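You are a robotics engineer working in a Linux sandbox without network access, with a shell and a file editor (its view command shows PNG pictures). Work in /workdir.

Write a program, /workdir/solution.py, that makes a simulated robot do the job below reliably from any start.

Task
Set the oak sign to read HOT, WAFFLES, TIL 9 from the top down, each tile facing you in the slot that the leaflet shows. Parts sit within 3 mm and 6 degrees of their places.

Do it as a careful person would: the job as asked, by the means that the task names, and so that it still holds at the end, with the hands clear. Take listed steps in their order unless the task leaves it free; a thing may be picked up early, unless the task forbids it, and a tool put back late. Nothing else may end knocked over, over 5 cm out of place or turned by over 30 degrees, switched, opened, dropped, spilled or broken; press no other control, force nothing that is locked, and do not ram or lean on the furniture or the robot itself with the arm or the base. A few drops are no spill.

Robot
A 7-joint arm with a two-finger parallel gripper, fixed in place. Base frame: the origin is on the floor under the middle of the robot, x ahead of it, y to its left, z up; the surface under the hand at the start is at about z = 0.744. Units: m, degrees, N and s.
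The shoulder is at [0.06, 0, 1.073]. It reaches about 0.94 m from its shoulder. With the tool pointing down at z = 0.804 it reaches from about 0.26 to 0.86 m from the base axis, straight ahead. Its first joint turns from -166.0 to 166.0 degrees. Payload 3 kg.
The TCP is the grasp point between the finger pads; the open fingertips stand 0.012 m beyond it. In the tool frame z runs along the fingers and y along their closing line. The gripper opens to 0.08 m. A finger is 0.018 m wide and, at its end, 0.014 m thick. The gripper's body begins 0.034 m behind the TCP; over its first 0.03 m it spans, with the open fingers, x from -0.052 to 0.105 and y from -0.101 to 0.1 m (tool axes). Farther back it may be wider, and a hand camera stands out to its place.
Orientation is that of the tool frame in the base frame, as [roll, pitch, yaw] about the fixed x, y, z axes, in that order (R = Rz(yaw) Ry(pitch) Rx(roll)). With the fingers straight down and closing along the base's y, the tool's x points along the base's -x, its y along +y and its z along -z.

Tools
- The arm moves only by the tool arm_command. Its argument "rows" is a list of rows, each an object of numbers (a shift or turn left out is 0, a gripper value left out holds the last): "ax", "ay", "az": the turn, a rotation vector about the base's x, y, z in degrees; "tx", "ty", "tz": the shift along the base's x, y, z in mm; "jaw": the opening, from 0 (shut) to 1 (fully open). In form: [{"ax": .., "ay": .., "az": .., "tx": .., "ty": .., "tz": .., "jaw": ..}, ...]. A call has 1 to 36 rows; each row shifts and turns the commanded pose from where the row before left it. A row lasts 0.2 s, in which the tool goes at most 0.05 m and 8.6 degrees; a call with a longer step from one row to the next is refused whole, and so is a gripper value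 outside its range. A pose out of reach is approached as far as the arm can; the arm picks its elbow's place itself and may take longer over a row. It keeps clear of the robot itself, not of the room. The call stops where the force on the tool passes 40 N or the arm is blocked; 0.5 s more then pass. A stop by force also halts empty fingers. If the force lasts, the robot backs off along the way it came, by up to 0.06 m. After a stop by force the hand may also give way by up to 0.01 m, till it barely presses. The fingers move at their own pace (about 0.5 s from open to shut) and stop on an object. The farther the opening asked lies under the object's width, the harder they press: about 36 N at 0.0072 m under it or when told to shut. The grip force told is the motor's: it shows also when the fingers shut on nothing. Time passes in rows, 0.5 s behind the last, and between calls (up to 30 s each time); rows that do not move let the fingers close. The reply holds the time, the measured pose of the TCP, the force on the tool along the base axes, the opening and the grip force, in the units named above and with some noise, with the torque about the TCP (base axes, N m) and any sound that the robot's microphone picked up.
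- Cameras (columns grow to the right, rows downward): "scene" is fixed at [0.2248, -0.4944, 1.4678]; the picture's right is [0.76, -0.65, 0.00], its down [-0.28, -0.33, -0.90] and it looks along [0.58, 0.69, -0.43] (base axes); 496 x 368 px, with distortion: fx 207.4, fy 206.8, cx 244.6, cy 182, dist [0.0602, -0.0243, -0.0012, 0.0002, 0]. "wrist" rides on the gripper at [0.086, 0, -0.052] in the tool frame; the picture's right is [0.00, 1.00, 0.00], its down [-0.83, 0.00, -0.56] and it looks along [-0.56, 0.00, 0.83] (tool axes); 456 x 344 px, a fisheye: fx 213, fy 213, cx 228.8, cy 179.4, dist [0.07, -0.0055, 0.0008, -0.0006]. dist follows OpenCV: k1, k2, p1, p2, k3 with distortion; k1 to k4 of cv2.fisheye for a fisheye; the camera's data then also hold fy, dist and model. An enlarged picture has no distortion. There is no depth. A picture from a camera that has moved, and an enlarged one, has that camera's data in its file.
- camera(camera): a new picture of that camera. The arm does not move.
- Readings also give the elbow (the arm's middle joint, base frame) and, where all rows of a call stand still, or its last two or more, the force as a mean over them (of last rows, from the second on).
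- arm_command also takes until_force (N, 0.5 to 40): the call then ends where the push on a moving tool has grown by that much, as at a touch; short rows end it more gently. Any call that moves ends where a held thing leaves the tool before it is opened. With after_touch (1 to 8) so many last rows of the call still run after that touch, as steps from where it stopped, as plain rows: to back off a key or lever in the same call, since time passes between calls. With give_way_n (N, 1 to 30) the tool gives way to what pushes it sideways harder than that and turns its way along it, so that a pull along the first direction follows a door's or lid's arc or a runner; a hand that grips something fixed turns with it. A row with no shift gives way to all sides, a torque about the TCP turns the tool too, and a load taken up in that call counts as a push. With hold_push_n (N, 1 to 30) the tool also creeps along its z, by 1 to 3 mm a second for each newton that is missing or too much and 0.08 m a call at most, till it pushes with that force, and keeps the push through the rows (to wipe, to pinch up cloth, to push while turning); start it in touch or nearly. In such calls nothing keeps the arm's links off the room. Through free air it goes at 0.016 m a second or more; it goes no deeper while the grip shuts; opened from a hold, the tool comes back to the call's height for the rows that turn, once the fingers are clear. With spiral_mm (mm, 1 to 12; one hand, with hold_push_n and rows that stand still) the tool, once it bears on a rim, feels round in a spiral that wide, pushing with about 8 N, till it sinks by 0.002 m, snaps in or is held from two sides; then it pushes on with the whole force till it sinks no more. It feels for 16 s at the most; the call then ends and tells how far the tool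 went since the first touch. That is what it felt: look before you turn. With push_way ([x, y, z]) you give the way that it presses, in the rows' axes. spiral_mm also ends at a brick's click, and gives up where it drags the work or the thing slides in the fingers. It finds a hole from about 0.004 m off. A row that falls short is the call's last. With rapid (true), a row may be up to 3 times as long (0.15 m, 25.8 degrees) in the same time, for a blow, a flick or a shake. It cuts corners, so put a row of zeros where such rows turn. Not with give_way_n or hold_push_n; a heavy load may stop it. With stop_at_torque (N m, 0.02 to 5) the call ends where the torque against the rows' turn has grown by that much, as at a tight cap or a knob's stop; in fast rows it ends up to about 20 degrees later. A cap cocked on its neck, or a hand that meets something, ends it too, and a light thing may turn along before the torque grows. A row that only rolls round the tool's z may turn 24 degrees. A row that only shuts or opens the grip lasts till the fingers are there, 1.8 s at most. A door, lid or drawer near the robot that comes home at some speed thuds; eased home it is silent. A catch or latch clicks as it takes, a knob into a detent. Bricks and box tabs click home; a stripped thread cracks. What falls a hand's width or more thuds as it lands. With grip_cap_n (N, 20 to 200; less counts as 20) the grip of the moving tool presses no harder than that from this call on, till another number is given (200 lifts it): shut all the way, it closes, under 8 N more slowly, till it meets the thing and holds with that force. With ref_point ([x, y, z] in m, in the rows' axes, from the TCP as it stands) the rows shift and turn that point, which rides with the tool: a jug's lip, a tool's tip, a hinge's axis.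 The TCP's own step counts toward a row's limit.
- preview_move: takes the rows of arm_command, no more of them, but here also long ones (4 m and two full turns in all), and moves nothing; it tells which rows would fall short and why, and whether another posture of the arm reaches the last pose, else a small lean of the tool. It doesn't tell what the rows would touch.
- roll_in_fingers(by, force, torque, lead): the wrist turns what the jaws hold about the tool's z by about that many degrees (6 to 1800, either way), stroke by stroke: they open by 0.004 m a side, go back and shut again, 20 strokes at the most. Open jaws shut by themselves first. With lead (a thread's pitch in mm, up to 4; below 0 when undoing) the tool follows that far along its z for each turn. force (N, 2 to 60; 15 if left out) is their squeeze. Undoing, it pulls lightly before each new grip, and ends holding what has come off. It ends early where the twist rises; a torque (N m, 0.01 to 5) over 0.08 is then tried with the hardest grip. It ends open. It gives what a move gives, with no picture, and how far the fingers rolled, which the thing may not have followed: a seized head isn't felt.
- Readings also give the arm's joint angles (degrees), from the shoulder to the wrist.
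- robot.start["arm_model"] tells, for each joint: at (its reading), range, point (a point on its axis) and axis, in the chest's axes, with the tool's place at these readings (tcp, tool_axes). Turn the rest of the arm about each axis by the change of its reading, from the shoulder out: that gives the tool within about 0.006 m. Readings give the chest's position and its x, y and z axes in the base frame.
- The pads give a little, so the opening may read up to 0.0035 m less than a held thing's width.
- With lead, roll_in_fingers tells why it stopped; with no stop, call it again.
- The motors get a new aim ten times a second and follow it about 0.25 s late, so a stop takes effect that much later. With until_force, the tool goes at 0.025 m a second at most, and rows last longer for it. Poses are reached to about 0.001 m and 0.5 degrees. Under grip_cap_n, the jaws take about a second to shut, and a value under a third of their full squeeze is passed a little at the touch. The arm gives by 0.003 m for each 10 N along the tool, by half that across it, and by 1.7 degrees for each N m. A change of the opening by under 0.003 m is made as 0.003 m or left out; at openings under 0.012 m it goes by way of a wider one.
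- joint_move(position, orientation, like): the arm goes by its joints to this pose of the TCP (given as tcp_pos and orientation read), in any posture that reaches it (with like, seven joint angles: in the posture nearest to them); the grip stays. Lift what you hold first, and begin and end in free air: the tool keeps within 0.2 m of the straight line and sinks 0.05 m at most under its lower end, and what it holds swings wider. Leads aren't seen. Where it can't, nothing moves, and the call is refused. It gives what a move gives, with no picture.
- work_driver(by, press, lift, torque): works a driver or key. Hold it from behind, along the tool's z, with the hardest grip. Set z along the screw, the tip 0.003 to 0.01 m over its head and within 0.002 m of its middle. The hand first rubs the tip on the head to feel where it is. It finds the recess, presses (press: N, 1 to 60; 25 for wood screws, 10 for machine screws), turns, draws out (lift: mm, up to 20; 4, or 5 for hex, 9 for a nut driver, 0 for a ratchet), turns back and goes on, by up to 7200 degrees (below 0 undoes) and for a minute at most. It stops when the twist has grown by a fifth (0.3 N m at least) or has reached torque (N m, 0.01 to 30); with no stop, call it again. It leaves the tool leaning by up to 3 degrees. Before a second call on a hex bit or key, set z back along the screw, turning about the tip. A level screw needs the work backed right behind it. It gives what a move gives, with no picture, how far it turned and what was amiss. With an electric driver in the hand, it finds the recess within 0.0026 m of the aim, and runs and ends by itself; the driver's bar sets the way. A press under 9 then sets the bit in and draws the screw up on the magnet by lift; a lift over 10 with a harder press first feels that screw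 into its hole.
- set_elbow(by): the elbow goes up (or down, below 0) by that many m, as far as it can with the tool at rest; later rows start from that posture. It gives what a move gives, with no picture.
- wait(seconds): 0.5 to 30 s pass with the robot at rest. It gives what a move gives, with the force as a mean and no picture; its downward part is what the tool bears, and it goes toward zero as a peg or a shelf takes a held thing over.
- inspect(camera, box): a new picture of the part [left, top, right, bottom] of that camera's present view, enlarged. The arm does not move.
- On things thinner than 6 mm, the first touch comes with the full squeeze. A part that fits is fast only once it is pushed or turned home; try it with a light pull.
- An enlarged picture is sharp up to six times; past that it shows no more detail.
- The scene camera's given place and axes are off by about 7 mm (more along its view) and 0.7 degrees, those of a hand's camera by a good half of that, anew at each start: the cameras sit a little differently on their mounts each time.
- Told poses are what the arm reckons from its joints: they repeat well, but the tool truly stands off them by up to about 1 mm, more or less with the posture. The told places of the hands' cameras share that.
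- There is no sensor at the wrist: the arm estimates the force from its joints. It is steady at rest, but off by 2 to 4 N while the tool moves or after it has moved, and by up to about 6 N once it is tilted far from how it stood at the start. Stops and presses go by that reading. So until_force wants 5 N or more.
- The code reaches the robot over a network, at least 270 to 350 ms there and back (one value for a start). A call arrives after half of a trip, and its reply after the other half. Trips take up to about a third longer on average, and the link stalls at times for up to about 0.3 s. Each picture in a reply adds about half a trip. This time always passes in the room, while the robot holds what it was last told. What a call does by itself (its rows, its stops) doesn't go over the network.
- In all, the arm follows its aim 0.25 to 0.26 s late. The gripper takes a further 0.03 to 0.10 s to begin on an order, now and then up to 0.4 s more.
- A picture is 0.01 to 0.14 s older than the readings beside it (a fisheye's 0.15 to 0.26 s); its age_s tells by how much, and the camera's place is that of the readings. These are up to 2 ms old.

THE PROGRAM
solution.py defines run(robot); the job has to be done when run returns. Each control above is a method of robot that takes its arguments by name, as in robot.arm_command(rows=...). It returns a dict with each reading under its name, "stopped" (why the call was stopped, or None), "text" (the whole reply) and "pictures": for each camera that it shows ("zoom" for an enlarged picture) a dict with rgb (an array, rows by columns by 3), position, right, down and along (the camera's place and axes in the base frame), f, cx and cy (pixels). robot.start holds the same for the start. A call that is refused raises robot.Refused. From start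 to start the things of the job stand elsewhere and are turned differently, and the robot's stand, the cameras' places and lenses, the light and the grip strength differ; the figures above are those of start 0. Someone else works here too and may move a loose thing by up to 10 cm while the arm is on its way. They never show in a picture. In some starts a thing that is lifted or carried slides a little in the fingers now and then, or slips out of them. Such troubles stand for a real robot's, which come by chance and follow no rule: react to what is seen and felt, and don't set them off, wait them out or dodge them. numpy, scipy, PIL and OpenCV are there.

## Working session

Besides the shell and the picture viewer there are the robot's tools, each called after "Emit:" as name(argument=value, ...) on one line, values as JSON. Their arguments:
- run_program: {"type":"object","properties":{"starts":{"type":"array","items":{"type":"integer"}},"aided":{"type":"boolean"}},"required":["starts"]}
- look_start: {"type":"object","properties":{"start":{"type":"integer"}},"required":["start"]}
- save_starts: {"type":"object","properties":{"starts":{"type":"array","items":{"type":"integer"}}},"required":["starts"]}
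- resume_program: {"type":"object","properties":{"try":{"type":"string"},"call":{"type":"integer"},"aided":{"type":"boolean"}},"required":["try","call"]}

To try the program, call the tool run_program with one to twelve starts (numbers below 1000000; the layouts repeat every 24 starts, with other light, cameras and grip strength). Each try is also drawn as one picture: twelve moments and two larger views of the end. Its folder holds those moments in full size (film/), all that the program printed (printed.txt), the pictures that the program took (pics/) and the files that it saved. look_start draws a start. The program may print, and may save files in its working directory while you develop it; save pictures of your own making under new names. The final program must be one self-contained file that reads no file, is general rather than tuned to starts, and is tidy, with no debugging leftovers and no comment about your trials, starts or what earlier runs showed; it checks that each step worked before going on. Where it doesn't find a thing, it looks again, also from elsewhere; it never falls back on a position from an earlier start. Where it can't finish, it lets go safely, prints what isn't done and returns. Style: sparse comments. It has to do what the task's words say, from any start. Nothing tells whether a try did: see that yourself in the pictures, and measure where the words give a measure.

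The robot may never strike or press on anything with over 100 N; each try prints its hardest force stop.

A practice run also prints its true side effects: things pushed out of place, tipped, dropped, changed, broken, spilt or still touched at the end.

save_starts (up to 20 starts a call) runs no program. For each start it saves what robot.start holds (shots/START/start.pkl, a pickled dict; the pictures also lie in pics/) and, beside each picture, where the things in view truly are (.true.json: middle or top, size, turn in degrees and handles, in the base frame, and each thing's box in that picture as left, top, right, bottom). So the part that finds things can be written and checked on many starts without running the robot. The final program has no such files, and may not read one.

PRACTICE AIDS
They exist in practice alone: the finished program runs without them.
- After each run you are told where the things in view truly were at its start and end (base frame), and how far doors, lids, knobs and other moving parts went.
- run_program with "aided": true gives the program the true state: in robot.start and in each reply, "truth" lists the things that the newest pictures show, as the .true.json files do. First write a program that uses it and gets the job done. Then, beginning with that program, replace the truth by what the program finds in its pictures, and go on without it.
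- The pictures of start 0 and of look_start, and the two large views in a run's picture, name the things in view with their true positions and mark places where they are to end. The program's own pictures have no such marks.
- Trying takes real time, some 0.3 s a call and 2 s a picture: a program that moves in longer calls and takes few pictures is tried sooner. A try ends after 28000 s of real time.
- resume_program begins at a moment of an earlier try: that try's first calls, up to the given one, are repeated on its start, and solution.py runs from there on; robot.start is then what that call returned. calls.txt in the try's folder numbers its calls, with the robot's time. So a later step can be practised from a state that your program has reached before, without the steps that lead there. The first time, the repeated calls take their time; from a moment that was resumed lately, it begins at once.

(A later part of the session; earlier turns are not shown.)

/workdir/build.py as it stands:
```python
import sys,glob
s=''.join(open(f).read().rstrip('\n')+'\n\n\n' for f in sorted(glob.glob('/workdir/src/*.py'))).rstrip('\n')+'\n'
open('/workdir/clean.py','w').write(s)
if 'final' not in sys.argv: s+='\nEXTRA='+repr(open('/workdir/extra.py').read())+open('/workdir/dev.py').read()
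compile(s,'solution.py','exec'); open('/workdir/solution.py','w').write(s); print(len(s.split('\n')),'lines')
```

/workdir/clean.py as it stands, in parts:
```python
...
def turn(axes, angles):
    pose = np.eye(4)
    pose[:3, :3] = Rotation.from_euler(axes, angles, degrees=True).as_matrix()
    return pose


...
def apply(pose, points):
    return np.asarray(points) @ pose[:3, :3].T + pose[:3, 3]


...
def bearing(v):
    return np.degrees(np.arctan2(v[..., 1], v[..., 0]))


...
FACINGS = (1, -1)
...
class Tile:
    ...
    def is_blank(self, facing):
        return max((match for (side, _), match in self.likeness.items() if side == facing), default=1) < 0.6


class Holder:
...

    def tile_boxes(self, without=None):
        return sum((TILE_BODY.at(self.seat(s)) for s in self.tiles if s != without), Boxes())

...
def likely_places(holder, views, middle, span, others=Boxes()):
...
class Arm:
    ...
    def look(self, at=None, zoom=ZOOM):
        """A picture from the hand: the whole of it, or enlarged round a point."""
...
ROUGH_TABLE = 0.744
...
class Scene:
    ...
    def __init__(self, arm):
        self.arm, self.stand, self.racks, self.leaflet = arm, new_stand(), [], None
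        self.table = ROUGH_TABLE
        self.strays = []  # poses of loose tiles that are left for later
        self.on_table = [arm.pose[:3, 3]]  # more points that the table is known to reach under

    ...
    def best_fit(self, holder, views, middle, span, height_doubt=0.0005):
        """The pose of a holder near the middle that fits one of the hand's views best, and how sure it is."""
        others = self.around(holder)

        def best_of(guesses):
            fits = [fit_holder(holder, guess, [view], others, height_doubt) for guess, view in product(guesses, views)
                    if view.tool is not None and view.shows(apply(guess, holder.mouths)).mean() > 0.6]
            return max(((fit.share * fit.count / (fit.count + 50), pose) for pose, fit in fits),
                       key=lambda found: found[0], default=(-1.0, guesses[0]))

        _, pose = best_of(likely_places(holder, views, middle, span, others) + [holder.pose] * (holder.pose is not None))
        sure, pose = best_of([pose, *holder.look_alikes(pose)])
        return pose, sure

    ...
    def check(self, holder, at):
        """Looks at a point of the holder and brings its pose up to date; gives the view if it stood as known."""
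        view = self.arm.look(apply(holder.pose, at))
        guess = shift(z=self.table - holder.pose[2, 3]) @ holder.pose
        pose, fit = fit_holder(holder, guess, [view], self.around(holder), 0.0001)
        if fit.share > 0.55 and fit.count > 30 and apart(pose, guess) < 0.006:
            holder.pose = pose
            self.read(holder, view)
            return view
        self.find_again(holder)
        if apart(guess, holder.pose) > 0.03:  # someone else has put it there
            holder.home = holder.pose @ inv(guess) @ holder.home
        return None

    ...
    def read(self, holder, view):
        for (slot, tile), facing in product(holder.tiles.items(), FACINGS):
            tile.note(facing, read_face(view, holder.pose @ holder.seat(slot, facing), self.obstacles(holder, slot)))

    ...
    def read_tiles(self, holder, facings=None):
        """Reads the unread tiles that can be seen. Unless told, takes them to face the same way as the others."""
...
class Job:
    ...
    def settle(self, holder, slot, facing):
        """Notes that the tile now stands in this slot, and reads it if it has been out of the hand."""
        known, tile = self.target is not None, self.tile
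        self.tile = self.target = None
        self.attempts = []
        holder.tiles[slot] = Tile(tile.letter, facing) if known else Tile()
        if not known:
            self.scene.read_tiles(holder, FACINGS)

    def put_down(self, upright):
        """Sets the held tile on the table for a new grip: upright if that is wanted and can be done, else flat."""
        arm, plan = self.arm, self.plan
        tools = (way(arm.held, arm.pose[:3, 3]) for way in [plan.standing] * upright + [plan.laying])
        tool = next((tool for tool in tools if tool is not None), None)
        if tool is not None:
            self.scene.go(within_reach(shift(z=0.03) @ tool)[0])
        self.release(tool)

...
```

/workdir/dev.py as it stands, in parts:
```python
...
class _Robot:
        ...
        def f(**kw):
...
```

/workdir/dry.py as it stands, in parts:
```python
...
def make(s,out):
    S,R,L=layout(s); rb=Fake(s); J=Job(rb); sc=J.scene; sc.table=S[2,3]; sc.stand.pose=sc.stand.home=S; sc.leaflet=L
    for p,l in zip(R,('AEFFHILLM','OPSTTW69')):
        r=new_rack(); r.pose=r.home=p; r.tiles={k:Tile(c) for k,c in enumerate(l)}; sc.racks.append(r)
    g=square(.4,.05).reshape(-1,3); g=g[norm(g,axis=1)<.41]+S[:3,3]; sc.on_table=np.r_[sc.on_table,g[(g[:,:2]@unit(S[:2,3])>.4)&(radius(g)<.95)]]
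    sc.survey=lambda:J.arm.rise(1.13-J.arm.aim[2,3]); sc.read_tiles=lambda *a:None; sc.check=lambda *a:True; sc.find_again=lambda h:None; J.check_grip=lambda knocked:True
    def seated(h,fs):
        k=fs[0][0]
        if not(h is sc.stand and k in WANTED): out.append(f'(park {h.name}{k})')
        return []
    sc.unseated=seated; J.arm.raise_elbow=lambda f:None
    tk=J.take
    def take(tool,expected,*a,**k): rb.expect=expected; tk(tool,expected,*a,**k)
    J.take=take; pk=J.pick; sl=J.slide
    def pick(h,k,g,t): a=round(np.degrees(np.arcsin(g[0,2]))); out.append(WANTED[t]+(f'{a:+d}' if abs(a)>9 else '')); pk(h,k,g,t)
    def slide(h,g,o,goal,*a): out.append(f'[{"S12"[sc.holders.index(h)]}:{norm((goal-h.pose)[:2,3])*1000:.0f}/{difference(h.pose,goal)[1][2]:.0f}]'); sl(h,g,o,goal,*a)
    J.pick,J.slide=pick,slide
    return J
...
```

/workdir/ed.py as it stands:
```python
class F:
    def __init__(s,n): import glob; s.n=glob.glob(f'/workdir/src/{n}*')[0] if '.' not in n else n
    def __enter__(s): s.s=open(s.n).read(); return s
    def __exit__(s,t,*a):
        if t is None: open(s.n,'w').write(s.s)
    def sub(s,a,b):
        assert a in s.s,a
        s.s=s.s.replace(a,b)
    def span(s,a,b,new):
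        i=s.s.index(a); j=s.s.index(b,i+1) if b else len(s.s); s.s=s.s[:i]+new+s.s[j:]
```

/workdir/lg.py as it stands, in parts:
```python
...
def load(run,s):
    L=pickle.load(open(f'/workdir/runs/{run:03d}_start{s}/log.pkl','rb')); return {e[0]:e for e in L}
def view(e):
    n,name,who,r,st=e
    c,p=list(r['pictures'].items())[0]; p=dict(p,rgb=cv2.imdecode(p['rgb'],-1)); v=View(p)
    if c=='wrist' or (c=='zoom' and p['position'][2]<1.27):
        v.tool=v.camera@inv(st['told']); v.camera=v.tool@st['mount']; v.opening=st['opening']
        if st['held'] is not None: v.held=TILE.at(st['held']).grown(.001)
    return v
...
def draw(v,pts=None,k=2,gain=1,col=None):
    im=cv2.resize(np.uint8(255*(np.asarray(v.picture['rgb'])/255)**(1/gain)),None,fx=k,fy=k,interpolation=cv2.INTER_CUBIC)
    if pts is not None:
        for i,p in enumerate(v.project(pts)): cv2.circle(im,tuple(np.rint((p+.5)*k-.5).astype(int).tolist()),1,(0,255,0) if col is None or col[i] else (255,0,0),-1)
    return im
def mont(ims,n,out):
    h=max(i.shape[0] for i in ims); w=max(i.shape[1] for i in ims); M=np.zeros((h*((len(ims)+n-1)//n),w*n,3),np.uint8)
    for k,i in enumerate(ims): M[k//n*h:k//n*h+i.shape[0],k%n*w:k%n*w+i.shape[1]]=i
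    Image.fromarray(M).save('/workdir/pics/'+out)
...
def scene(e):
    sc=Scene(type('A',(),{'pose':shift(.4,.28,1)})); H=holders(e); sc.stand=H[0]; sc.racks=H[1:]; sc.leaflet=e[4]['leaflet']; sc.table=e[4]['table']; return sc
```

View /workdir/pics/a.png

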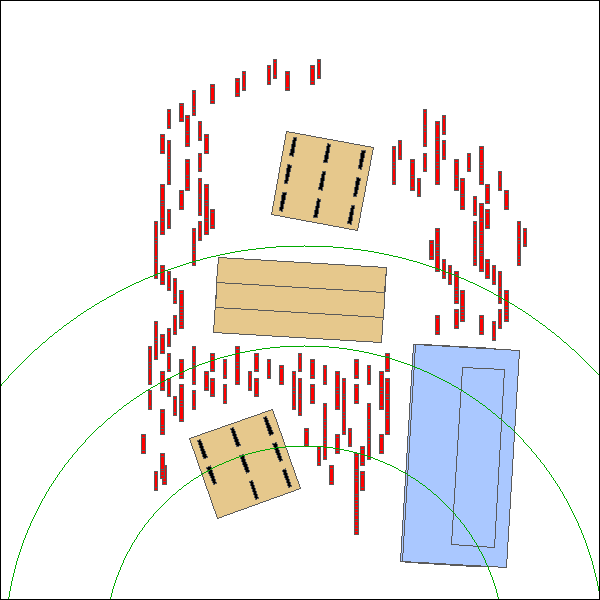

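```bash
cd /workdir && cat > e1.py <<'E'
from ed import *
with F('a') as f:
    f.sub('''    def tile_boxes(self''','''    def unflipped(self, pose):
        """Of the poses in which the body looks the same, the one that is turned least from where it stood."""
        turned = 0 if self.pose is None else bearing(pose[:3, 0]) - bearing(self.pose[:3, 0])
        return pose @ turn("z", -self.symmetry * round(turned / self.symmetry))

    def tile_boxes(self''')
with F('d') as f:
    f.sub('''        _, pose = best_of(likely_places(holder, views, middle, span, others) + [holder.pose] * (holder.pose is not None))''',
'''        places = [holder.unflipped(place) for place in likely_places(holder, views, middle, span, others)]
        _, pose = best_of(places + [holder.pose] * (holder.pose is not None))''')
    f.sub('''        view = self.arm.look(apply(holder.pose, at))
''','''        view = self.last_view = self.arm.look(apply(holder.pose, at))
''')
    f.sub('''        self.table = ROUGH_TABLE
''','''        self.table, self.last_view = ROUGH_TABLE, None
''')
with F('f') as f:
    f.span('''        """Notes that the tile now stands''','''    def put_down''','''        """Notes that the tile now stands in this slot; reads it anew unless it shows the letter that is expected."""
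        tile = holder.tiles[slot] = Tile() if self.target is None else Tile(self.tile.letter, facing)
        self.tile, self.target, self.attempts = None, None, []
        if tile.letter != "?":
            self.scene.read(holder, self.scene.last_view)
        if tile.letter == "?" or tile.is_blank(tile.facing):
            tile.letter = "?"
            self.scene.read_tiles(holder, FACINGS)

''')
E
python e1.py && sed -i 's/sc.read_tiles=lambda \*a:None;/sc.read_tiles=sc.read=lambda *a:None;/' dry.py && python build.py && python dry.py 39 | cut -c1-200
```

```text
2100 lines
39 T H O W-16 L S F F E A 9 L T I | missing [] off [0, 0, 0] 356s cpu 9
```

Emit:
run_program(starts=[79,7,2033,2034,2035,2036,2037,2038,2039,2040,2041,2042], aided=true)

```text
start 79: the program ran to its end; ended at 770 s after 372 calls; force stops 0; side effects: none; picture: runs/026_start79/film.png
truly, at the start (base frame, m): oak sign stand middle [0.751, 0.008, 0.801], turned -93.0 degrees; letter a tile middle [1.043, -0.011, 0.785], turned -172.0 degrees; letter e tile middle [0.987, -0.019, 0.785], turned -172.0 degrees; letter f tile middle [0.932, -0.026, 0.785], turned -172.0 degrees; letter f tile middle [1.033, 0.059, 0.785], turned -172.0 degrees; letter h tile middle [0.978, 0.051, 0.785], turned -172.0 degrees; letter i tile middle [0.922, 0.043, 0.785], turned -172.0 degrees; letter l tile middle [1.023, 0.128, 0.785], turned -172.0 degrees; letter l tile middle [0.968, 0.12, 0.785], turned -172.0 degrees; letter o tile middle [0.501, 0.072, 0.785], turned -160.0 degrees; letter s tile middle [0.395, 0.034, 0.785], turned -160.0 degrees; letter t tile middle [0.477, 0.138, 0.785], turned -160.0 degrees; letter t tile middle [0.424, 0.119, 0.785], turned -160.0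 degrees; letter w tile middle [0.372, 0.1, 0.785], turned -160.0 degrees; number nine tile middle [0.401, 0.185, 0.785], turned -160.0 degrees; waffle sign leaflet middle [0.443, -0.308, 0.882], turned 176.0 degrees
truly, at the end (base frame, m): oak sign stand middle [0.755, 0.013, 0.801], turned -94.0 degrees; letter a tile middle [0.749, 0.101, 0.829], turned -93.0 degrees; letter e tile middle [0.738, -0.074, 0.829], turned -94.0 degrees; letter f tile middle [0.743, 0.013, 0.829], turned -94.0 degrees; letter f tile middle [0.746, 0.057, 0.829], turned -94.0 degrees; letter h tile middle [0.796, 0.054, 0.871], turned -95.0 degrees; letter i tile middle [0.695, 0.06, 0.787], turned -94.0 degrees; letter l tile middle [0.741, -0.03, 0.829], turned -94.0 degrees; letter l tile middle [0.693, 0.016, 0.787], turned -94.0 degrees; letter o tile middle [0.793, 0.011, 0.871], turned -94.0 degrees; letter s tile middle [0.735, -0.118, 0.829], turned -95.0 degrees; letter t tile middle [0.79, -0.033, 0.871], turned -94.0 degrees; letter t tile middle [0.698, 0.104, 0.787], turned -94.0 degrees; letter w tile middle [0.751, 0.145, 0.829], turned -93.0 degrees; number nine tile middle [0.688, -0.072, 0.787], turned -94.0 degrees; letter m tile middle [0.911, 0.113, 0.785], turned -169.0 degrees

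start 7: the program ran to its end; ended at 775 s after 315 calls; force stops 0; side effects: none; picture: runs/026_start7/film.png
truly, at the start (base frame, m): oak sign stand middle [0.751, 0.008, 0.8], turned -93.0 degrees; letter a tile middle [1.043, -0.011, 0.783], turned -172.0 degrees; letter e tile middle [0.987, -0.019, 0.783], turned -172.0 degrees; letter f tile middle [0.932, -0.026, 0.783], turned -172.0 degrees; letter f tile middle [1.033, 0.059, 0.783], turned -172.0 degrees; letter h tile middle [0.978, 0.051, 0.783], turned -172.0 degrees; letter i tile middle [0.922, 0.043, 0.783], turned -172.0 degrees; letter l tile middle [1.023, 0.128, 0.783], turned -172.0 degrees; letter l tile middle [0.968, 0.12, 0.783], turned -172.0 degrees; letter o tile middle [0.501, 0.072, 0.783], turned -160.0 degrees; letter s tile middle [0.395, 0.034, 0.783], turned -160.0 degrees; letter t tile middle [0.477, 0.138, 0.783], turned -160.0 degrees; letter t tile middle [0.424, 0.119, 0.783], turned -160.0 degrees; letter w tile middle [0.372, 0.1, 0.783], turned -160.0 degrees; number nine tile middle [0.401, 0.185, 0.783], turned -160.0 degrees; number six tile middle [0.453, 0.204, 0.783], turned -160.0 degrees
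truly, at the end (base frame, m): oak sign stand middle [0.643, 0.008, 0.8], turned -93.0 degrees; letter a tile middle [0.636, 0.096, 0.827], turned -93.0 degrees; letter e tile middle [0.782, -0.283, 0.783], turned 167.0 degrees; letter f tile middle [0.727, -0.271, 0.783], turned 167.0 degrees; letter f tile middle [0.633, 0.053, 0.827], turned -93.0 degrees; letter h tile middle [0.683, 0.049, 0.869], turned -93.0 degrees; letter i tile middle [0.743, -0.203, 0.783], turned 167.0 degrees; letter l tile middle [0.914, -0.085, 0.751], turned 42.0 degrees; letter l tile middle [0.813, -0.147, 0.783], turned 167.0 degrees; letter o tile middle [0.681, 0.006, 0.869], turned -94.0 degrees; letter s tile middle [0.395, 0.034, 0.783], turned -160.0 degrees; letter t tile middle [0.678, -0.039, 0.869], turned -94.0 degrees; letter t tile middle [0.424, 0.119, 0.783], turned -160.0 degrees; letter w tile middle [0.372, 0.1, 0.783], turned -160.0 degrees; number nine tile middle [0.401, 0.185, 0.783], turned -160.0 degrees; letter m tile middle [0.758, -0.135, 0.783], turned 167.0 degrees
Trying again: a tile slipped out of the fingers.
Trying again: a tile slipped out of the fingers.
Trying again: there is no clear way for the arm.
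Trying again: there is no clear way for the arm.
Trying again: there is no clear way for the arm.
Trying again: there is no clear way for the arm.
Trying again: there is no clear way for the arm.
Trying again: there is no clear way for the arm.
Trying again: there is no clear way for the arm.
Trying again: there is no clear way for the arm.
Trying again: there is no clear way for the arm.
Trying again: there is no clear way for the arm.
Trying again: there is no clear way for the arm.
Trying again: there is no clear way for the arm.
Trying again: there is no clear way for the arm.
Stopped: there is no clear way for the arm.
Not done: W in row 2, slot 1.
Not done: F in row 2, slot 4.
Not done: L in row 2, slot 5.
Not done: E in row 2, slot 6.
Not done: S in row 2, slot 7.
Not done: T in row 3, slot 2.
Not done: I in row 3, slot 3.
Not done: L in row 3, slot 4.
Not done: 9 in row 3, slot 6.

start 2033: the program ran to its end; ended at 648 s after 308 calls; force stops 0; side effects: none; picture: runs/026_start2033/film.png
truly, at the start (base frame, m): oak sign stand middle [0.673, 0.375, 0.799], turned 52.0 degrees; letter a tile middle [0.812, 0.085, 0.783], turned 156.0 degrees; letter e tile middle [0.761, 0.107, 0.783], turned 156.0 degrees; letter f tile middle [0.71, 0.13, 0.783], turned 156.0 degrees; letter f tile middle [0.841, 0.149, 0.783], turned 156.0 degrees; letter h tile middle [0.79, 0.171, 0.783], turned 156.0 degrees; letter i tile middle [0.739, 0.194, 0.783], turned 156.0 degrees; letter l tile middle [0.869, 0.213, 0.783], turned 156.0 degrees; letter l tile middle [0.818, 0.235, 0.783], turned 156.0 degrees; letter o tile middle [0.508, 0.539, 0.783], turned 136.0 degrees; letter s tile middle [0.427, 0.617, 0.783], turned 136.0 degrees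; letter t tile middle [0.557, 0.59, 0.783], turned 136.0 degrees; letter t tile middle [0.516, 0.629, 0.783], turned 136.0 degrees; letter w tile middle [0.476, 0.667, 0.783], turned 136.0 degrees; number nine tile middle [0.564, 0.679, 0.783], turned 136.0 degrees; waffle sign leaflet middle [0.199, 0.412, 0.88], turned 133.0 degrees
truly, at the end (base frame, m): oak sign stand middle [0.667, 0.369, 0.799], turned 52.0 degrees; letter a tile middle [0.623, 0.292, 0.827], turned 52.0 degrees; letter e tile middle [0.73, 0.432, 0.827], turned 52.0 degrees; letter f tile middle [0.677, 0.362, 0.827], turned 53.0 degrees; letter f tile middle [0.65, 0.327, 0.827], turned 52.0 degrees; letter h tile middle [0.611, 0.358, 0.869], turned 52.0 degrees; letter i tile middle [0.69, 0.297, 0.785], turned 52.0 degrees; letter l tile middle [0.703, 0.397, 0.827], turned 52.0 degrees; letter l tile middle [0.717, 0.332, 0.785], turned 52.0 degrees; letter o tile middle [0.637, 0.393, 0.869], turned 52.0 degrees; letter s tile middle [0.757, 0.467, 0.827], turned 52.0 degrees; letter t tile middle [0.663, 0.262, 0.785], turned 52.0 degrees; letter t tile middle [0.664, 0.427, 0.869], turned 53.0 degrees; letter w tile middle [0.596, 0.258, 0.827], turned 52.0 degrees; number nine tile middle [0.77, 0.401, 0.785], turned 52.0 degrees; letter m tile middle [0.768, 0.259, 0.783], turned 156.0 degrees

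start 2034: the program ran to its end; ended at 790 s after 374 calls; force stops 0; side effects: none; picture: runs/026_start2034/film.png
truly, at the start (base frame, m): oak sign stand middle [0.707, 0.46, 0.801], turned 21.0 degrees; letter a tile middle [0.849, 0.087, 0.785], turned 167.0 degrees; letter e tile middle [0.794, 0.099, 0.785], turned 167.0 degrees; letter f tile middle [0.739, 0.111, 0.785], turned 167.0 degrees; letter f tile middle [0.864, 0.155, 0.785], turned 167.0 degrees; letter h tile middle [0.809, 0.167, 0.785], turned 167.0 degrees; letter i tile middle [0.755, 0.18, 0.785], turned 167.0 degrees; letter l tile middle [0.879, 0.223, 0.785], turned 167.0 degrees; letter l tile middle [0.825, 0.236, 0.785], turned 167.0 degrees; letter o tile middle [0.439, 0.565, 0.785], turned 114.0 degrees; letter s tile middle [0.394, 0.667, 0.785], turned 114.0 degrees; letter t tile middle [0.503, 0.594, 0.785], turned 114.0 degrees; letter t tile middle [0.48, 0.645, 0.785], turned 114.0 degrees; letter w tile middle [0.457, 0.696, 0.785], turned 114.0 degrees; number nine tile middle [0.544, 0.674, 0.785], turned 114.0 degrees; waffle sign leaflet middle [0.311, 0.366, 0.882], turned 147.0 degrees
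truly, at the end (base frame, m): oak sign stand middle [0.697, 0.428, 0.801], turned 8.0 degrees; letter a tile middle [0.612, 0.404, 0.829], turned 8.0 degrees; letter e tile middle [0.786, 0.428, 0.829], turned 8.0 degrees; letter f tile middle [0.699, 0.416, 0.829], turned 8.0 degrees; letter f tile middle [0.655, 0.41, 0.829], turned 8.0 degrees; letter h tile middle [0.649, 0.46, 0.871], turned 8.0 degrees; letter i tile middle [0.662, 0.361, 0.787], turned 8.0 degrees; letter l tile middle [0.742, 0.422, 0.829], turned 8.0 degrees; letter l tile middle [0.706, 0.367, 0.787], turned 8.0 degrees; letter o tile middle [0.691, 0.465, 0.871], turned 8.0 degrees; letter s tile middle [0.829, 0.435, 0.829], turned 8.0 degrees; letter t tile middle [0.619, 0.354, 0.787], turned 8.0 degrees; letter t tile middle [0.735, 0.472, 0.871], turned 8.0 degrees; letter w tile middle [0.569, 0.398, 0.829], turned 8.0 degrees; number nine tile middle [0.793, 0.379, 0.787], turned 8.0 degrees; letter m tile middle [0.773, 0.248, 0.785], turned 167.0 degrees

start 2035: the program ran to its end; ended at 613 s after 287 calls; force stops 0; side effects: none; picture: runs/026_start2035/film.png
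truly, at the start (base frame, m): oak sign stand middle [0.609, 0.453, 0.783], turned -124.0 degrees; letter a tile middle [0.743, 0.184, 0.767], turned 116.0 degrees; letter e tile middle [0.719, 0.234, 0.767], turned 116.0 degrees; letter f tile middle [0.695, 0.285, 0.767], turned 116.0 degrees; letter f tile middle [0.806, 0.214, 0.767], turned 116.0 degrees; letter h tile middle [0.782, 0.264, 0.767], turned 116.0 degrees; letter i tile middle [0.758, 0.315, 0.767], turned 116.0 degrees; letter l tile middle [0.869, 0.244, 0.767], turned 116.0 degrees; letter l tile middle [0.845, 0.295, 0.767], turned 116.0 degrees; letter o tile middle [0.371, 0.595, 0.767], turned 151.0 degrees; letter s tile middle [0.273, 0.65, 0.767], turned 151.0 degrees; letter t tile middle [0.405, 0.656, 0.767], turned 151.0 degrees; letter t tile middle [0.356, 0.683, 0.767], turned 151.0 degrees; letter w tile middle [0.307, 0.711, 0.767], turned 151.0 degrees; number nine tile middle [0.391, 0.745, 0.767], turned 151.0 degrees; waffle sign leaflet middle [0.164, 0.419, 0.864], turned 130.0 degrees
truly, at the end (base frame, m): oak sign stand middle [0.609, 0.453, 0.783], turned -124.0 degrees; letter a tile middle [0.648, 0.533, 0.811], turned -124.0 degrees; letter e tile middle [0.55, 0.387, 0.811], turned -124.0 degrees; letter f tile middle [0.598, 0.46, 0.811], turned -124.0 degrees; letter f tile middle [0.623, 0.497, 0.811], turned -124.0 degrees; letter h tile middle [0.665, 0.468, 0.853], turned -124.0 degrees; letter i tile middle [0.582, 0.524, 0.769], turned -124.0 degrees; letter l tile middle [0.574, 0.423, 0.811], turned -124.0 degrees; letter l tile middle [0.557, 0.488, 0.769], turned -124.0 degrees; letter o tile middle [0.64, 0.432, 0.853], turned -124.0 degrees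; letter s tile middle [0.524, 0.35, 0.811], turned -124.0 degrees; letter t tile middle [0.606, 0.561, 0.769], turned -124.0 degrees; letter t tile middle [0.615, 0.395, 0.853], turned -124.0 degrees; letter w tile middle [0.673, 0.569, 0.811], turned -124.0 degrees; number nine tile middle [0.508, 0.415, 0.769], turned -124.0 degrees; waffle sign leaflet middle [0.164, 0.419, 0.864], turned 130.0 degrees

start 2036: the program ran to its end; ended at 593 s after 277 calls; force stops 0; side effects: none; picture: runs/026_start2036/film.png
truly, at the start (base frame, m): oak sign stand middle [0.621, 0.441, 0.785], turned -7.0 degrees; letter a tile middle [0.761, 0.032, 0.768], turned 140.0 degrees; letter e tile middle [0.718, 0.068, 0.768], turned 140.0 degrees; letter f tile middle [0.675, 0.104, 0.768], turned 140.0 degrees; letter f tile middle [0.806, 0.086, 0.768], turned 140.0 degrees; letter h tile middle [0.763, 0.122, 0.768], turned 140.0 degrees; letter i tile middle [0.72, 0.158, 0.768], turned 140.0 degrees; letter l tile middle [0.851, 0.139, 0.768], turned 140.0 degrees; letter l tile middle [0.808, 0.175, 0.768], turned 140.0 degrees; letter o tile middle [0.365, 0.567, 0.768], turned 133.0 degrees; letter s tile middle [0.29, 0.649, 0.768], turned 133.0 degrees; letter t tile middle [0.417, 0.614, 0.768], turned 133.0 degrees; letter t tile middle [0.379, 0.655, 0.768], turned 133.0 degrees; letter w tile middle [0.341, 0.697, 0.768], turned 133.0 degrees; number nine tile middle [0.431, 0.703, 0.768], turned 133.0 degrees; waffle sign leaflet middle [0.272, 0.334, 0.865], turned 142.0 degrees
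truly, at the end (base frame, m): oak sign stand middle [0.621, 0.441, 0.785], turned -7.0 degrees; letter a tile middle [0.533, 0.44, 0.812], turned -8.0 degrees; letter e tile middle [0.707, 0.417, 0.812], turned -7.0 degrees; letter f tile middle [0.62, 0.429, 0.812], turned -7.0 degrees; letter f tile middle [0.576, 0.435, 0.812], turned -7.0 degrees; letter h tile middle [0.583, 0.484, 0.854], turned -8.0 degrees; letter i tile middle [0.57, 0.385, 0.77], turned -8.0 degrees; letter l tile middle [0.663, 0.423, 0.812], turned -8.0 degrees; letter l tile middle [0.613, 0.379, 0.77], turned -8.0 degrees; letter o tile middle [0.626, 0.479, 0.854], turned -7.0 degrees; letter s tile middle [0.75, 0.412, 0.812], turned -7.0 degrees; letter t tile middle [0.526, 0.391, 0.77], turned -8.0 degrees; letter t tile middle [0.67, 0.472, 0.854], turned -8.0 degrees; letter w tile middle [0.488, 0.446, 0.812], turned -7.0 degrees; number nine tile middle [0.7, 0.368, 0.77], turned -7.0 degrees; waffle sign leaflet middle [0.272, 0.334, 0.865], turned 142.0 degrees
Trying again: a tile slipped out of the fingers.

start 2037: the program ran to its end; ended at 526 s after 263 calls; force stops 0; side effects: none; picture: runs/026_start2037/film.png
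truly, at the start (base frame, m): oak sign stand middle [0.224, 0.63, 0.787], turned -114.0 degrees; letter a tile middle [0.045, 0.853, 0.771], turned -57.0 degrees; letter e tile middle [0.075, 0.806, 0.771], turned -57.0 degrees; letter f tile middle [0.106, 0.759, 0.771], turned -57.0 degrees; letter f tile middle [-0.014, 0.815, 0.771], turned -57.0 degrees; letter h tile middle [0.016, 0.768, 0.771], turned -57.0 degrees; letter i tile middle [0.047, 0.721, 0.771], turned -57.0 degrees; letter l tile middle [-0.073, 0.777, 0.771], turned -57.0 degrees; letter l tile middle [-0.042, 0.73, 0.771], turned -57.0 degrees; letter o tile middle [0.427, 0.523, 0.771], turned -24.0 degrees; letter s tile middle [0.53, 0.477, 0.771], turned -24.0 degrees; letter t tile middle [0.399, 0.459, 0.771], turned -24.0 degrees; letter t tile middle [0.45, 0.436, 0.771], turned -24.0 degrees; letter w tile middle [0.501, 0.414, 0.771], turned -24.0 degrees; number nine tile middle [0.422, 0.372, 0.771], turned -24.0 degrees; number six tile middle [0.37, 0.395, 0.771], turned -24.0 degrees
truly, at the end (base frame, m): oak sign stand middle [0.224, 0.63, 0.787], turned -114.0 degrees; letter a tile middle [0.249, 0.715, 0.815], turned -114.0 degrees; letter e tile middle [0.178, 0.554, 0.815], turned -114.0 degrees; letter f tile middle [0.213, 0.634, 0.815], turned -113.0 degrees; letter f tile middle [0.231, 0.675, 0.815], turned -114.0 degrees; letter h tile middle [0.277, 0.655, 0.857], turned -114.0 degrees; letter i tile middle [0.185, 0.695, 0.773], turned -114.0 degrees; letter l tile middle [0.196, 0.594, 0.815], turned -114.0 degrees; letter l tile middle [0.168, 0.655, 0.773], turned -114.0 degrees; letter o tile middle [0.259, 0.614, 0.857], turned -114.0 degrees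; letter s tile middle [0.161, 0.514, 0.815], turned -114.0 degrees; letter t tile middle [0.203, 0.735, 0.773], turned -113.0 degrees; letter t tile middle [0.242, 0.574, 0.857], turned -114.0 degrees; letter w tile middle [0.267, 0.755, 0.815], turned -114.0 degrees; number nine tile middle [0.132, 0.574, 0.773], turned -113.0 degrees; letter m tile middle [-0.011, 0.684, 0.771], turned -57.0 degrees

start 2038: the program ran to its end; ended at 937 s after 417 calls; force stops 0; side effects: none; picture: runs/026_start2038/film.png
truly, at the start (base frame, m): oak sign stand middle [0.801, -0.136, 0.787], turned -15.0 degrees; letter a tile middle [0.461, -0.478, 0.77], turned 49.0 degrees; letter e tile middle [0.498, -0.436, 0.77], turned 49.0 degrees; letter f tile middle [0.535, -0.394, 0.77], turned 49.0 degrees; letter f tile middle [0.514, -0.524, 0.77], turned 49.0 degrees; letter h tile middle [0.551, -0.482, 0.77], turned 49.0 degrees; letter i tile middle [0.588, -0.44, 0.77], turned 49.0 degrees; letter l tile middle [0.566, -0.571, 0.77], turned 49.0 degrees; letter l tile middle [0.603, -0.529, 0.77], turned 49.0 degrees; letter o tile middle [0.704, 0.042, 0.77], turned 101.0 degrees; letter s tile middle [0.683, 0.152, 0.77], turned 101.0 degrees; letter t tile middle [0.772, 0.055, 0.77], turned 101.0 degrees; letter t tile middle [0.762, 0.11, 0.77], turned 101.0 degrees; letter w tile middle [0.752, 0.165, 0.77], turned 101.0 degrees; number nine tile middle [0.831, 0.123, 0.77], turned 101.0 degrees; waffle sign leaflet middle [0.435, 0.062, 0.868], turned 73.0 degrees
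truly, at the end (base frame, m): oak sign stand middle [0.785, -0.129, 0.787], turned -15.0 degrees; letter a tile middle [0.698, -0.118, 0.814], turned -15.0 degrees; letter e tile middle [0.867, -0.163, 0.814], turned -15.0 degrees; letter f tile middle [0.782, -0.14, 0.814], turned -15.0 degrees; letter f tile middle [0.74, -0.129, 0.814], turned -15.0 degrees; letter h tile middle [0.753, -0.081, 0.856], turned -15.0 degrees; letter i tile middle [0.727, -0.178, 0.772], turned -15.0 degrees; letter l tile middle [0.824, -0.152, 0.814], turned -15.0 degrees; letter l tile middle [0.769, -0.19, 0.772], turned -15.0 degrees; letter o tile middle [0.796, -0.093, 0.856], turned -15.0 degrees; letter s tile middle [0.909, -0.175, 0.814], turned -15.0 degrees; letter t tile middle [0.837, -0.104, 0.856], turned -15.0 degrees; letter t tile middle [0.684, -0.167, 0.772], turned -15.0 degrees; letter w tile middle [0.655, -0.106, 0.814], turned -15.0 degrees; number nine tile middle [0.854, -0.213, 0.772], turned -15.0 degrees; waffle sign leaflet middle [0.435, 0.062, 0.868], turned 73.0 degrees
Trying again: a tile slipped out of the fingers.

start 2039: the program ran to its end; ended at 607 s after 284 calls; force stops 0; side effects: none; picture: runs/026_start2039/film.png
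truly, at the start (base frame, m): oak sign stand middle [0.817, -0.025, 0.786], turned 5.0 degrees; letter a tile middle [0.572, -0.319, 0.769], turned 87.0 degrees; letter e tile middle [0.575, -0.263, 0.769], turned 87.0 degrees; letter f tile middle [0.578, -0.207, 0.769], turned 87.0 degrees; letter f tile middle [0.642, -0.323, 0.769], turned 87.0 degrees; letter h tile middle [0.645, -0.267, 0.769], turned 87.0 degrees; letter i tile middle [0.648, -0.211, 0.769], turned 87.0 degrees; letter l tile middle [0.711, -0.327, 0.769], turned 87.0 degrees; letter l tile middle [0.715, -0.272, 0.769], turned 87.0 degrees; letter o tile middle [0.58, 0.139, 0.769], turned 78.0 degrees; letter s tile middle [0.603, 0.249, 0.769], turned 78.0 degrees; letter t tile middle [0.649, 0.125, 0.769], turned 78.0 degrees; letter t tile middle [0.66, 0.18, 0.769], turned 78.0 degrees; letter w tile middle [0.671, 0.235, 0.769], turned 78.0 degrees; number nine tile middle [0.729, 0.166, 0.769], turned 78.0 degrees; waffle sign leaflet middle [0.393, 0.229, 0.867], turned 89.0 degrees
truly, at the end (base frame, m): oak sign stand middle [0.802, -0.027, 0.786], turned 5.0 degrees; letter a tile middle [0.716, -0.046, 0.813], turned 5.0 degrees; letter e tile middle [0.89, -0.031, 0.813], turned 5.0 degrees; letter f tile middle [0.803, -0.038, 0.813], turned 5.0 degrees; letter f tile middle [0.759, -0.042, 0.813], turned 5.0 degrees; letter h tile middle [0.755, 0.007, 0.855], turned 5.0 degrees; letter i tile middle [0.764, -0.092, 0.771], turned 5.0 degrees; letter l tile middle [0.846, -0.034, 0.813], turned 5.0 degrees; letter l tile middle [0.808, -0.089, 0.771], turned 5.0 degrees; letter o tile middle [0.799, 0.011, 0.855], turned 5.0 degrees; letter s tile middle [0.935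, -0.027, 0.813], turned 5.0 degrees; letter t tile middle [0.72, -0.096, 0.771], turned 5.0 degrees; letter t tile middle [0.842, 0.015, 0.855], turned 5.0 degrees; letter w tile middle [0.672, -0.05, 0.813], turned 5.0 degrees; number nine tile middle [0.895, -0.081, 0.771], turned 5.0 degrees; letter m tile middle [0.719, -0.216, 0.769], turned 87.0 degrees

start 2040: the program ran to its end; ended at 229 s after 85 calls; force stops 0; side effects: none; picture: runs/026_start2040/film.png
truly, at the start (base frame, m): oak sign stand middle [0.747, 0.021, 0.79], turned -27.0 degrees; letter a tile middle [0.765, -0.311, 0.773], turned 105.0 degrees; letter e tile middle [0.75, -0.257, 0.773], turned 105.0 degrees; letter f tile middle [0.736, -0.203, 0.773], turned 105.0 degrees; letter f tile middle [0.832, -0.294, 0.773], turned 105.0 degrees; letter h tile middle [0.818, -0.239, 0.773], turned 105.0 degrees; letter i tile middle [0.804, -0.185, 0.773], turned 105.0 degrees; letter l tile middle [0.9, -0.276, 0.773], turned 105.0 degrees; letter l tile middle [0.886, -0.222, 0.773], turned 105.0 degrees; letter o tile middle [0.585, 0.258, 0.773], turned 84.0 degrees; letter s tile middle [0.596, 0.369, 0.773], turned 84.0 degrees; letter t tile middle [0.655, 0.251, 0.773], turned 84.0 degrees; letter t tile middle [0.66, 0.307, 0.773], turned 84.0 degrees; letter w tile middle [0.666, 0.362, 0.773], turned 84.0 degrees; number nine tile middle [0.73, 0.3, 0.773], turned 84.0 degrees; waffle sign leaflet middle [0.387, 0.153, 0.87], turned 96.0 degrees
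truly, at the end (base frame, m): oak sign stand middle [0.747, 0.021, 0.79], turned -27.0 degrees; letter a tile middle [0.765, -0.311, 0.773], turned 105.0 degrees; letter e tile middle [0.75, -0.257, 0.773], turned 105.0 degrees; letter f tile middle [0.736, -0.203, 0.773], turned 105.0 degrees; letter f tile middle [0.832, -0.294, 0.773], turned 105.0 degrees; letter h tile middle [0.818, -0.239, 0.773], turned 105.0 degrees; letter i tile middle [0.804, -0.185, 0.773], turned 105.0 degrees; letter l tile middle [0.9, -0.276, 0.773], turned 105.0 degrees; letter l tile middle [0.886, -0.222, 0.773], turned 105.0 degrees; letter t tile middle [0.655, 0.251, 0.773], turned 84.0 degrees; letter t tile middle [0.66, 0.307, 0.773], turned 84.0 degrees; letter w tile middle [0.666, 0.362, 0.773], turned 84.0 degrees
Stopped: the stand, the leaflet and both racks were not all found.
Not done: H in row 1, slot 3.
Not done: O in row 1, slot 4.
Not done: T in row 1, slot 5.
Not done: W in row 2, slot 1.
Not done: A in row 2, slot 2.
Not done: F in row 2, slot 3.
Not done: F in row 2, slot 4.
Not done: L in row 2, slot 5.
Not done: E in row 2, slot 6.
Not done: S in row 2, slot 7.
Not done: T in row 3, slot 2.
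Not done: I in row 3, slot 3.
Not done: L in row 3, slot 4.
Not done: 9 in row 3, slot 6.

start 2041: the program ran to its end; ended at 432 s after 233 calls; force stops 0; side effects: none; picture: runs/026_start2041/film.png
truly, at the start (base frame, m): oak sign stand middle [0.316, 0.494, 0.79], turned -92.0 degrees; letter a tile middle [0.077, 0.808, 0.773], turned -31.0 degrees; letter e tile middle [0.125, 0.779, 0.773], turned -31.0 degrees; letter f tile middle [0.173, 0.75, 0.773], turned -31.0 degrees; letter f tile middle [0.041, 0.748, 0.773], turned -31.0 degrees; letter h tile middle [0.089, 0.719, 0.773], turned -31.0 degrees; letter i tile middle [0.137, 0.69, 0.773], turned -31.0 degrees; letter l tile middle [0.005, 0.688, 0.773], turned -31.0 degrees; letter l tile middle [0.053, 0.659, 0.773], turned -31.0 degrees; letter o tile middle [0.563, 0.395, 0.773], turned -44.0 degrees; letter s tile middle [0.643, 0.317, 0.773], turned -44.0 degrees; letter t tile middle [0.514, 0.345, 0.773], turned -44.0 degrees; letter t tile middle [0.554, 0.306, 0.773], turned -44.0 degrees; letter w tile middle [0.594, 0.267, 0.773], turned -44.0 degrees; number nine tile middle [0.505, 0.256, 0.773], turned -44.0 degrees; number six tile middle [0.465, 0.295, 0.773], turned -44.0 degrees
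truly, at the end (base frame, m): oak sign stand middle [0.316, 0.494, 0.79], turned -92.0 degrees; letter a tile middle [0.307, 0.582, 0.817], turned -92.0 degrees; letter e tile middle [0.3, 0.406, 0.817], turned -92.0 degrees; letter f tile middle [0.305, 0.539, 0.817], turned -92.0 degrees; letter f tile middle [0.304, 0.494, 0.817], turned -92.0 degrees; letter h tile middle [0.355, 0.537, 0.859], turned -92.0 degrees; letter i tile middle [0.255, 0.54, 0.775], turned -92.0 degrees; letter l tile middle [0.302, 0.45, 0.817], turned -92.0 degrees; letter l tile middle [0.254, 0.496, 0.775], turned -92.0 degrees; letter o tile middle [0.354, 0.492, 0.859], turned -92.0 degrees; letter s tile middle [0.299, 0.363, 0.817], turned -92.0 degrees; letter t tile middle [0.257, 0.584, 0.775], turned -92.0 degrees; letter t tile middle [0.352, 0.449, 0.859], turned -92.0 degrees; letter w tile middle [0.308, 0.626, 0.817], turned -92.0 degrees; number nine tile middle [0.251, 0.408, 0.775], turned -93.0 degrees; letter m tile middle [0.101, 0.63, 0.773], turned -31.0 degrees

start 2042: the program ran to its end; ended at 671 s after 302 calls; force stops 0; side effects: none; picture: runs/026_start2042/film.png
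truly, at the start (base frame, m): oak sign stand middle [0.671, -0.229, 0.782], turned -98.0 degrees; letter a tile middle [0.566, -0.568, 0.766], turned 75.0 degrees; letter e tile middle [0.581, -0.514, 0.766], turned 75.0 degrees; letter f tile middle [0.596, -0.46, 0.766], turned 75.0 degrees; letter f tile middle [0.634, -0.587, 0.766], turned 75.0 degrees; letter h tile middle [0.648, -0.533, 0.766], turned 75.0 degrees; letter i tile middle [0.663, -0.479, 0.766], turned 75.0 degrees; letter l tile middle [0.701, -0.605, 0.766], turned 75.0 degrees; letter l tile middle [0.716, -0.551, 0.766], turned 75.0 degrees; letter o tile middle [0.625, 0.054, 0.766], turned 104.0 degrees; letter s tile middle [0.598, 0.163, 0.766], turned 104.0 degrees; letter t tile middle [0.693, 0.071, 0.766], turned 104.0 degrees; letter t tile middle [0.679, 0.126, 0.766], turned 104.0 degrees; letter w tile middle [0.666, 0.18, 0.766], turned 104.0 degrees; number nine tile middle [0.747, 0.143, 0.766], turned 104.0 degrees
truly, at the end (base frame, m): oak sign stand middle [0.671, -0.229, 0.782], turned -98.0 degrees; letter a tile middle [0.672, -0.14, 0.81], turned -98.0 degrees; letter e tile middle [0.647, -0.314, 0.81], turned -99.0 degrees; letter f tile middle [0.659, -0.227, 0.81], turned -99.0 degrees; letter f tile middle [0.666, -0.183, 0.81], turned -98.0 degrees; letter h tile middle [0.715, -0.191, 0.852], turned -98.0 degrees; letter i tile middle [0.616, -0.176, 0.768], turned -98.0 degrees; letter l tile middle [0.653, -0.271, 0.81], turned -98.0 degrees; letter l tile middle [0.61, -0.22, 0.768], turned -98.0 degrees; letter o tile middle [0.709, -0.234, 0.852], turned -99.0 degrees; letter s tile middle [0.641, -0.358, 0.81], turned -98.0 degrees; letter t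 tile middle [0.703, -0.278, 0.852], turned -98.0 degrees; letter t tile middle [0.623, -0.133, 0.768], turned -98.0 degrees; letter w tile middle [0.679, -0.097, 0.81], turned -98.0 degrees; number nine tile middle [0.597, -0.307, 0.768], turned -98.0 degrees; letter p tile middle [0.611, 0.109, 0.766], turned 104.0 degrees
Trying again: a tile slipped out of the fingers.
```

```bash
cd /workdir && grep -v " mv " runs/026_start2040/out.txt | cut -c1-150 | head -50; echo == 7; grep -E "SLIDE|TROUBLE|LOOSE|LAID" runs/026_start7/out.txt | cut -c1-200 | head -40
```

```text
[8] best_fit stand (753.6,15.5,744.1,-26.9) 0.91 3.5s
[8] fit_leaflet (383.5,149.7,744.1,97.3) 0.92 1.6s
[14]    joint_move raise_elbow<go<go_over 0 t=38.5 err [-0.2 -0.1  0.5] [-0.1  0.3 -0. ] F [0.2, -0.1, -0.5] w 0.0799 J [ 8 32 -8 90  5 58 -3] 
[15] fit_mount [ 85.8  -0.6 -48.3] (749.9,11.9,741.4,-27.1) 0.53 0.4s
[23] best_fit stand (743.4,13.3,745.2,-26.9) 0.91 2.6s
[23] fit_leaflet (386.7,154.7,745.2,96.8) 0.83 0.6s
[29] fit_mount [ 86.1  -0.8 -47.9] (739.8,17.9,740.7,-27.0) 0.53 0.5s
[37] best_fit stand (741.2,15.2,746.7,-26.8) 0.87 2.7s
[37] fit_leaflet (385.2,151.0,746.7,97.6) 0.89 0.6s
[43]    joint_move raise_elbow<go<go_over 0 t=110.0 err [-0.1 -0.1  0.9] [-0.3 -0.1 -0. ] F [1.1, 0.0, -2.4] w 0.0799 J [ 6 30 -5 94  2 57 -1] 
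[44] fit_mount [ 86.1  -1.  -47.8] (739.8,18.1,740.5,-26.9) 0.53 0.5s
[52] best_fit stand (750.0,11.2,742.3,-27.0) 0.86 2.5s
[52] fit_leaflet (384.2,149.5,742.3,96.6) 0.92 0.5s
[58] fit_mount [ 85.9  -0.3 -48.2] (750.0,12.0,741.3,-27.2) 0.54 0.4s
[66] best_fit stand (735.9,84.1,675.2,153.6) 0.50 2.6s
[75] best_fit stand (772.9,-2.4,737.4,-26.6) 0.73 2.4s
[84] best_fit stand (-224.3,524.8,715.3,-85.7) 0.14 2.4s
[85] END real 189 cpu 28
== 7
[33] slide SLIDE rack grip [-62.  -70.   55.4] goal (992.7,-23.3,746.7,-12.9) got (992.5,-20.8,746.1,-10.4) 1.0s
[44] slide SLIDE stand grip [  0.  50. 100.] goal (645.8,9.1,746.7,-93.4) got (642.8,8.7,746.4,-93.6) 0.9s
[55] slide SLIDE rack grip [-60.7 -70.   56. ] goal (842.5,-170.8,746.1,-12.9) got (842.7,-169.7,746.5,-11.9) 0.7s
[65] slide SLIDE rack grip [-56. -70.  57.] goal (797.7,-214.7,746.5,-12.9) got (797.6,-214.2,746.3,-12.7) 0.7s
[72] TROUBLE in insert a tile slipped out of the fingers
[78] dark_spots LOOSE [[ 731.1  -98.4  759.7] [ 875.1   49.6  759.7] [ 823.1 -122.4  759.7] [ 707.1 -190.4  759.7]] 0.1s
[87] find_tile LOOSE [ 718.8 -120.4  768.2] normal [-9.4  0.6  3.2] up [1.2 9.8 1.7] 0.44 1.8s
[93] find_tile LOOSE [892.4  63.3 750.2] normal [ 0.  0. 10.] up [-5.7 -8.2  0. ] 0.90 1.8s
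[93] loose_grasp LOOSE at [ 0.  12.8 46. ] closing [-10.  -0.   0.] polar [   3.5    0.8    0.8 -128.3   21.2  -16.7] open 50 0.1s
[103] put_down LAID [ 410.4 -124.7  778.8] normal [ 8.7  5.  -0. ] up [-0.  0. 10.] polar [ -18.2    0.4    0.9 -132.   -47.    42. ] 0.5s
[110] find_tile LOOSE [ 409.2 -125.1  776.2] normal [8.6 5.1 0. ] up [-0. -0. 10.] 0.75 1.7s
[110] loose_grasp LOOSE at [ 0.  0. 51.] closing [ -0. -10.   0.] polar [-19.7   0.4   0.8 -39.7   0.   -0. ] open 22 0.4s
[209] TROUBLE in insert a tile slipped out of the fingers
[215] dark_spots LOOSE [[ 908.4  -89.   759.7] [ 708.4 -173.   759.7] [ 732.4  -97.   759.7] [ 656.4 -173.   759.7] [ 732.4  -45.   759.7]] 0.2s
[223] find_tile LOOSE [914.8 -84.7 750.2] normal [ -0.  -0. -10.] up [ 6.7 -7.4  0. ] 0.87 1.8s
[223] loose_grasp LOOSE at [ -7.  -13.   29.5] closing [3.1 0.  9.5] polar [  -5.3    0.9    0.8 -330.4   19.3  -33.9] open 78 0.1s
[230] find_tile LOOSE [914.7 -84.6 750.2] normal [ 0. -0. 10.] up [ 6.7 -7.4 -0. ] 0.87 1.7s
[230] loose_grasp LOOSE at [ 7.  13.  29.5] closing [-3.1 -0.   9.5] polar [  -5.3    0.9    0.8 -330.4   19.3  -33.9] open 78 0.1s
[237] find_tile LOOSE [914.8 -84.6 750.2] normal [ 0.  0. 10.] up [ 6.7 -7.4 -0. ] 0.85 1.8s
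[237] loose_grasp LOOSE at [ 7.  13.  29.5] closing [-3.1 -0.   9.5] polar [  -5.3    0.9    0.8 -330.4   19.3  -33.9] open 78 0.1s
[244] find_tile LOOSE [914.8 -84.6 750.2] normal [-0.  0. 10.] up [ 6.7 -7.4  0. ] 0.86 1.7s
[244] loose_grasp LOOSE at [ 7.  13.  29.5] closing [-3.1 -0.   9.5] polar [  -5.3    0.9    0.8 -330.3   19.3  -33.9] open 78 0.1s
[251] find_tile LOOSE [914.7 -84.7 750.2] normal [ 0.  0. 10.] up [ 6.7 -7.4  0. ] 0.87 1.7s
[251] loose_grasp LOOSE at [ 7.  13.  29.5] closing [-3.1 -0.   9.5] polar [  -5.3    0.9    0.8 -330.4   19.3  -33.9] open 78 0.1s
[258] find_tile LOOSE [914.7 -84.8 750.2] normal [  0.   0. -10.] up [ 6.7 -7.4  0. ] 0.88 1.8s
[258] loose_grasp LOOSE at [ -7.  -13.   29.5] closing [ 3.1 -0.   9.5] polar [  -5.3    0.9    0.8 -330.3   19.3  -33.9] open 78 0.1s
[265] find_tile LOOSE [914.8 -84.5 750.2] normal [  0.  -0. -10.] up [ 6.7 -7.4  0. ] 0.88 1.6s
[265] loose_grasp LOOSE at [ -7.  -13.   29.5] closing [3.1 0.  9.5] polar [  -5.3    0.9    0.8 -330.5   19.2  -33.9] open 78 0.1s
[272] find_tile LOOSE [914.9 -84.5 750.2] normal [ 0. -0. 10.] up [ 6.7 -7.4 -0. ] 0.87 1.7s
[272] loose_grasp LOOSE at [ 7.  13.  29.5] closing [-3.1  0.   9.5] polar [  -5.3    0.9    0.8 -330.4   19.3  -33.9] open 78 0.1s
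[279] find_tile LOOSE [914.8 -84.7 750.2] normal [ 0.  0. 10.] up [ 6.7 -7.4  0. ] 0.87 1.8s
[279] loose_grasp LOOSE at [ 7.  13.  29.5] closing [-3.1 -0.   9.5] polar [  -5.3    0.9    0.8 -330.3   19.3  -33.9] open 78 0.1s
[286] find_tile LOOSE [914.8 -84.6 750.2] normal [-0.  0. 10.] up [ 6.7 -7.4  0. ] 0.87 1.6s
[286] loose_grasp LOOSE at [ 7.  13.  29.5] closing [-3.1  0.   9.5] polar [  -5.3    0.9    0.8 -330.3   19.3  -33.9] open 78 0.1s
[293] find_tile LOOSE [914.9 -84.7 750.2] normal [ -0.  -0. -10.] up [ 6.7 -7.4  0. ] 0.84 1.7s
[293] loose_grasp LOOSE at [ -7.  -13.   29.5] closing [3.1 0.  9.5] polar [  -5.3    0.9    0.8 -330.4   19.3  -33.9] open 78 0.1s
[300] find_tile LOOSE [914.5 -84.5 750.2] normal [  0.   0. -10.] up [ 6.7 -7.4 -0. ] 0.88 1.6s
[300] loose_grasp LOOSE at [ -7.  -13.   29.5] closing [ 3.1 -0.   9.5] polar [  -5.3    0.9    0.8 -330.3   19.3  -33.9] open 78 0.1s
[307] find_tile LOOSE [914.7 -84.7 750.2] normal [ -0.   0. -10.] up [ 6.7 -7.4 -0. ] 0.86 1.7s
[307] loose_grasp LOOSE at [ -7.  -13.   29.5] closing [3.1 0.  9.5] polar [  -5.3    0.9    0.8 -330.3   19.3  -33.9] open 78 0.1s
```

```bash
cd /workdir && python -c "
from lg import *
L=load(26,2040); E=[e for e in L.values() if e[1] in('camera','inspect')]
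mont([cv2.resize(draw(view(e),k=1),(456,344)) for e in E[:12]],4,'a.png'); print([(e[0],e[2][1]) for e in E[:12]])"
```

```text
[(2, 'survey'), (4, 'survey'), (6, 'survey'), (8, 'survey'), (10, 'calibrate'), (12, 'calibrate'), (15, 'calibrate'), (17, 'survey'), (19, 'survey'), (21, 'survey'), (23, 'survey'), (25, 'calibrate')]
```

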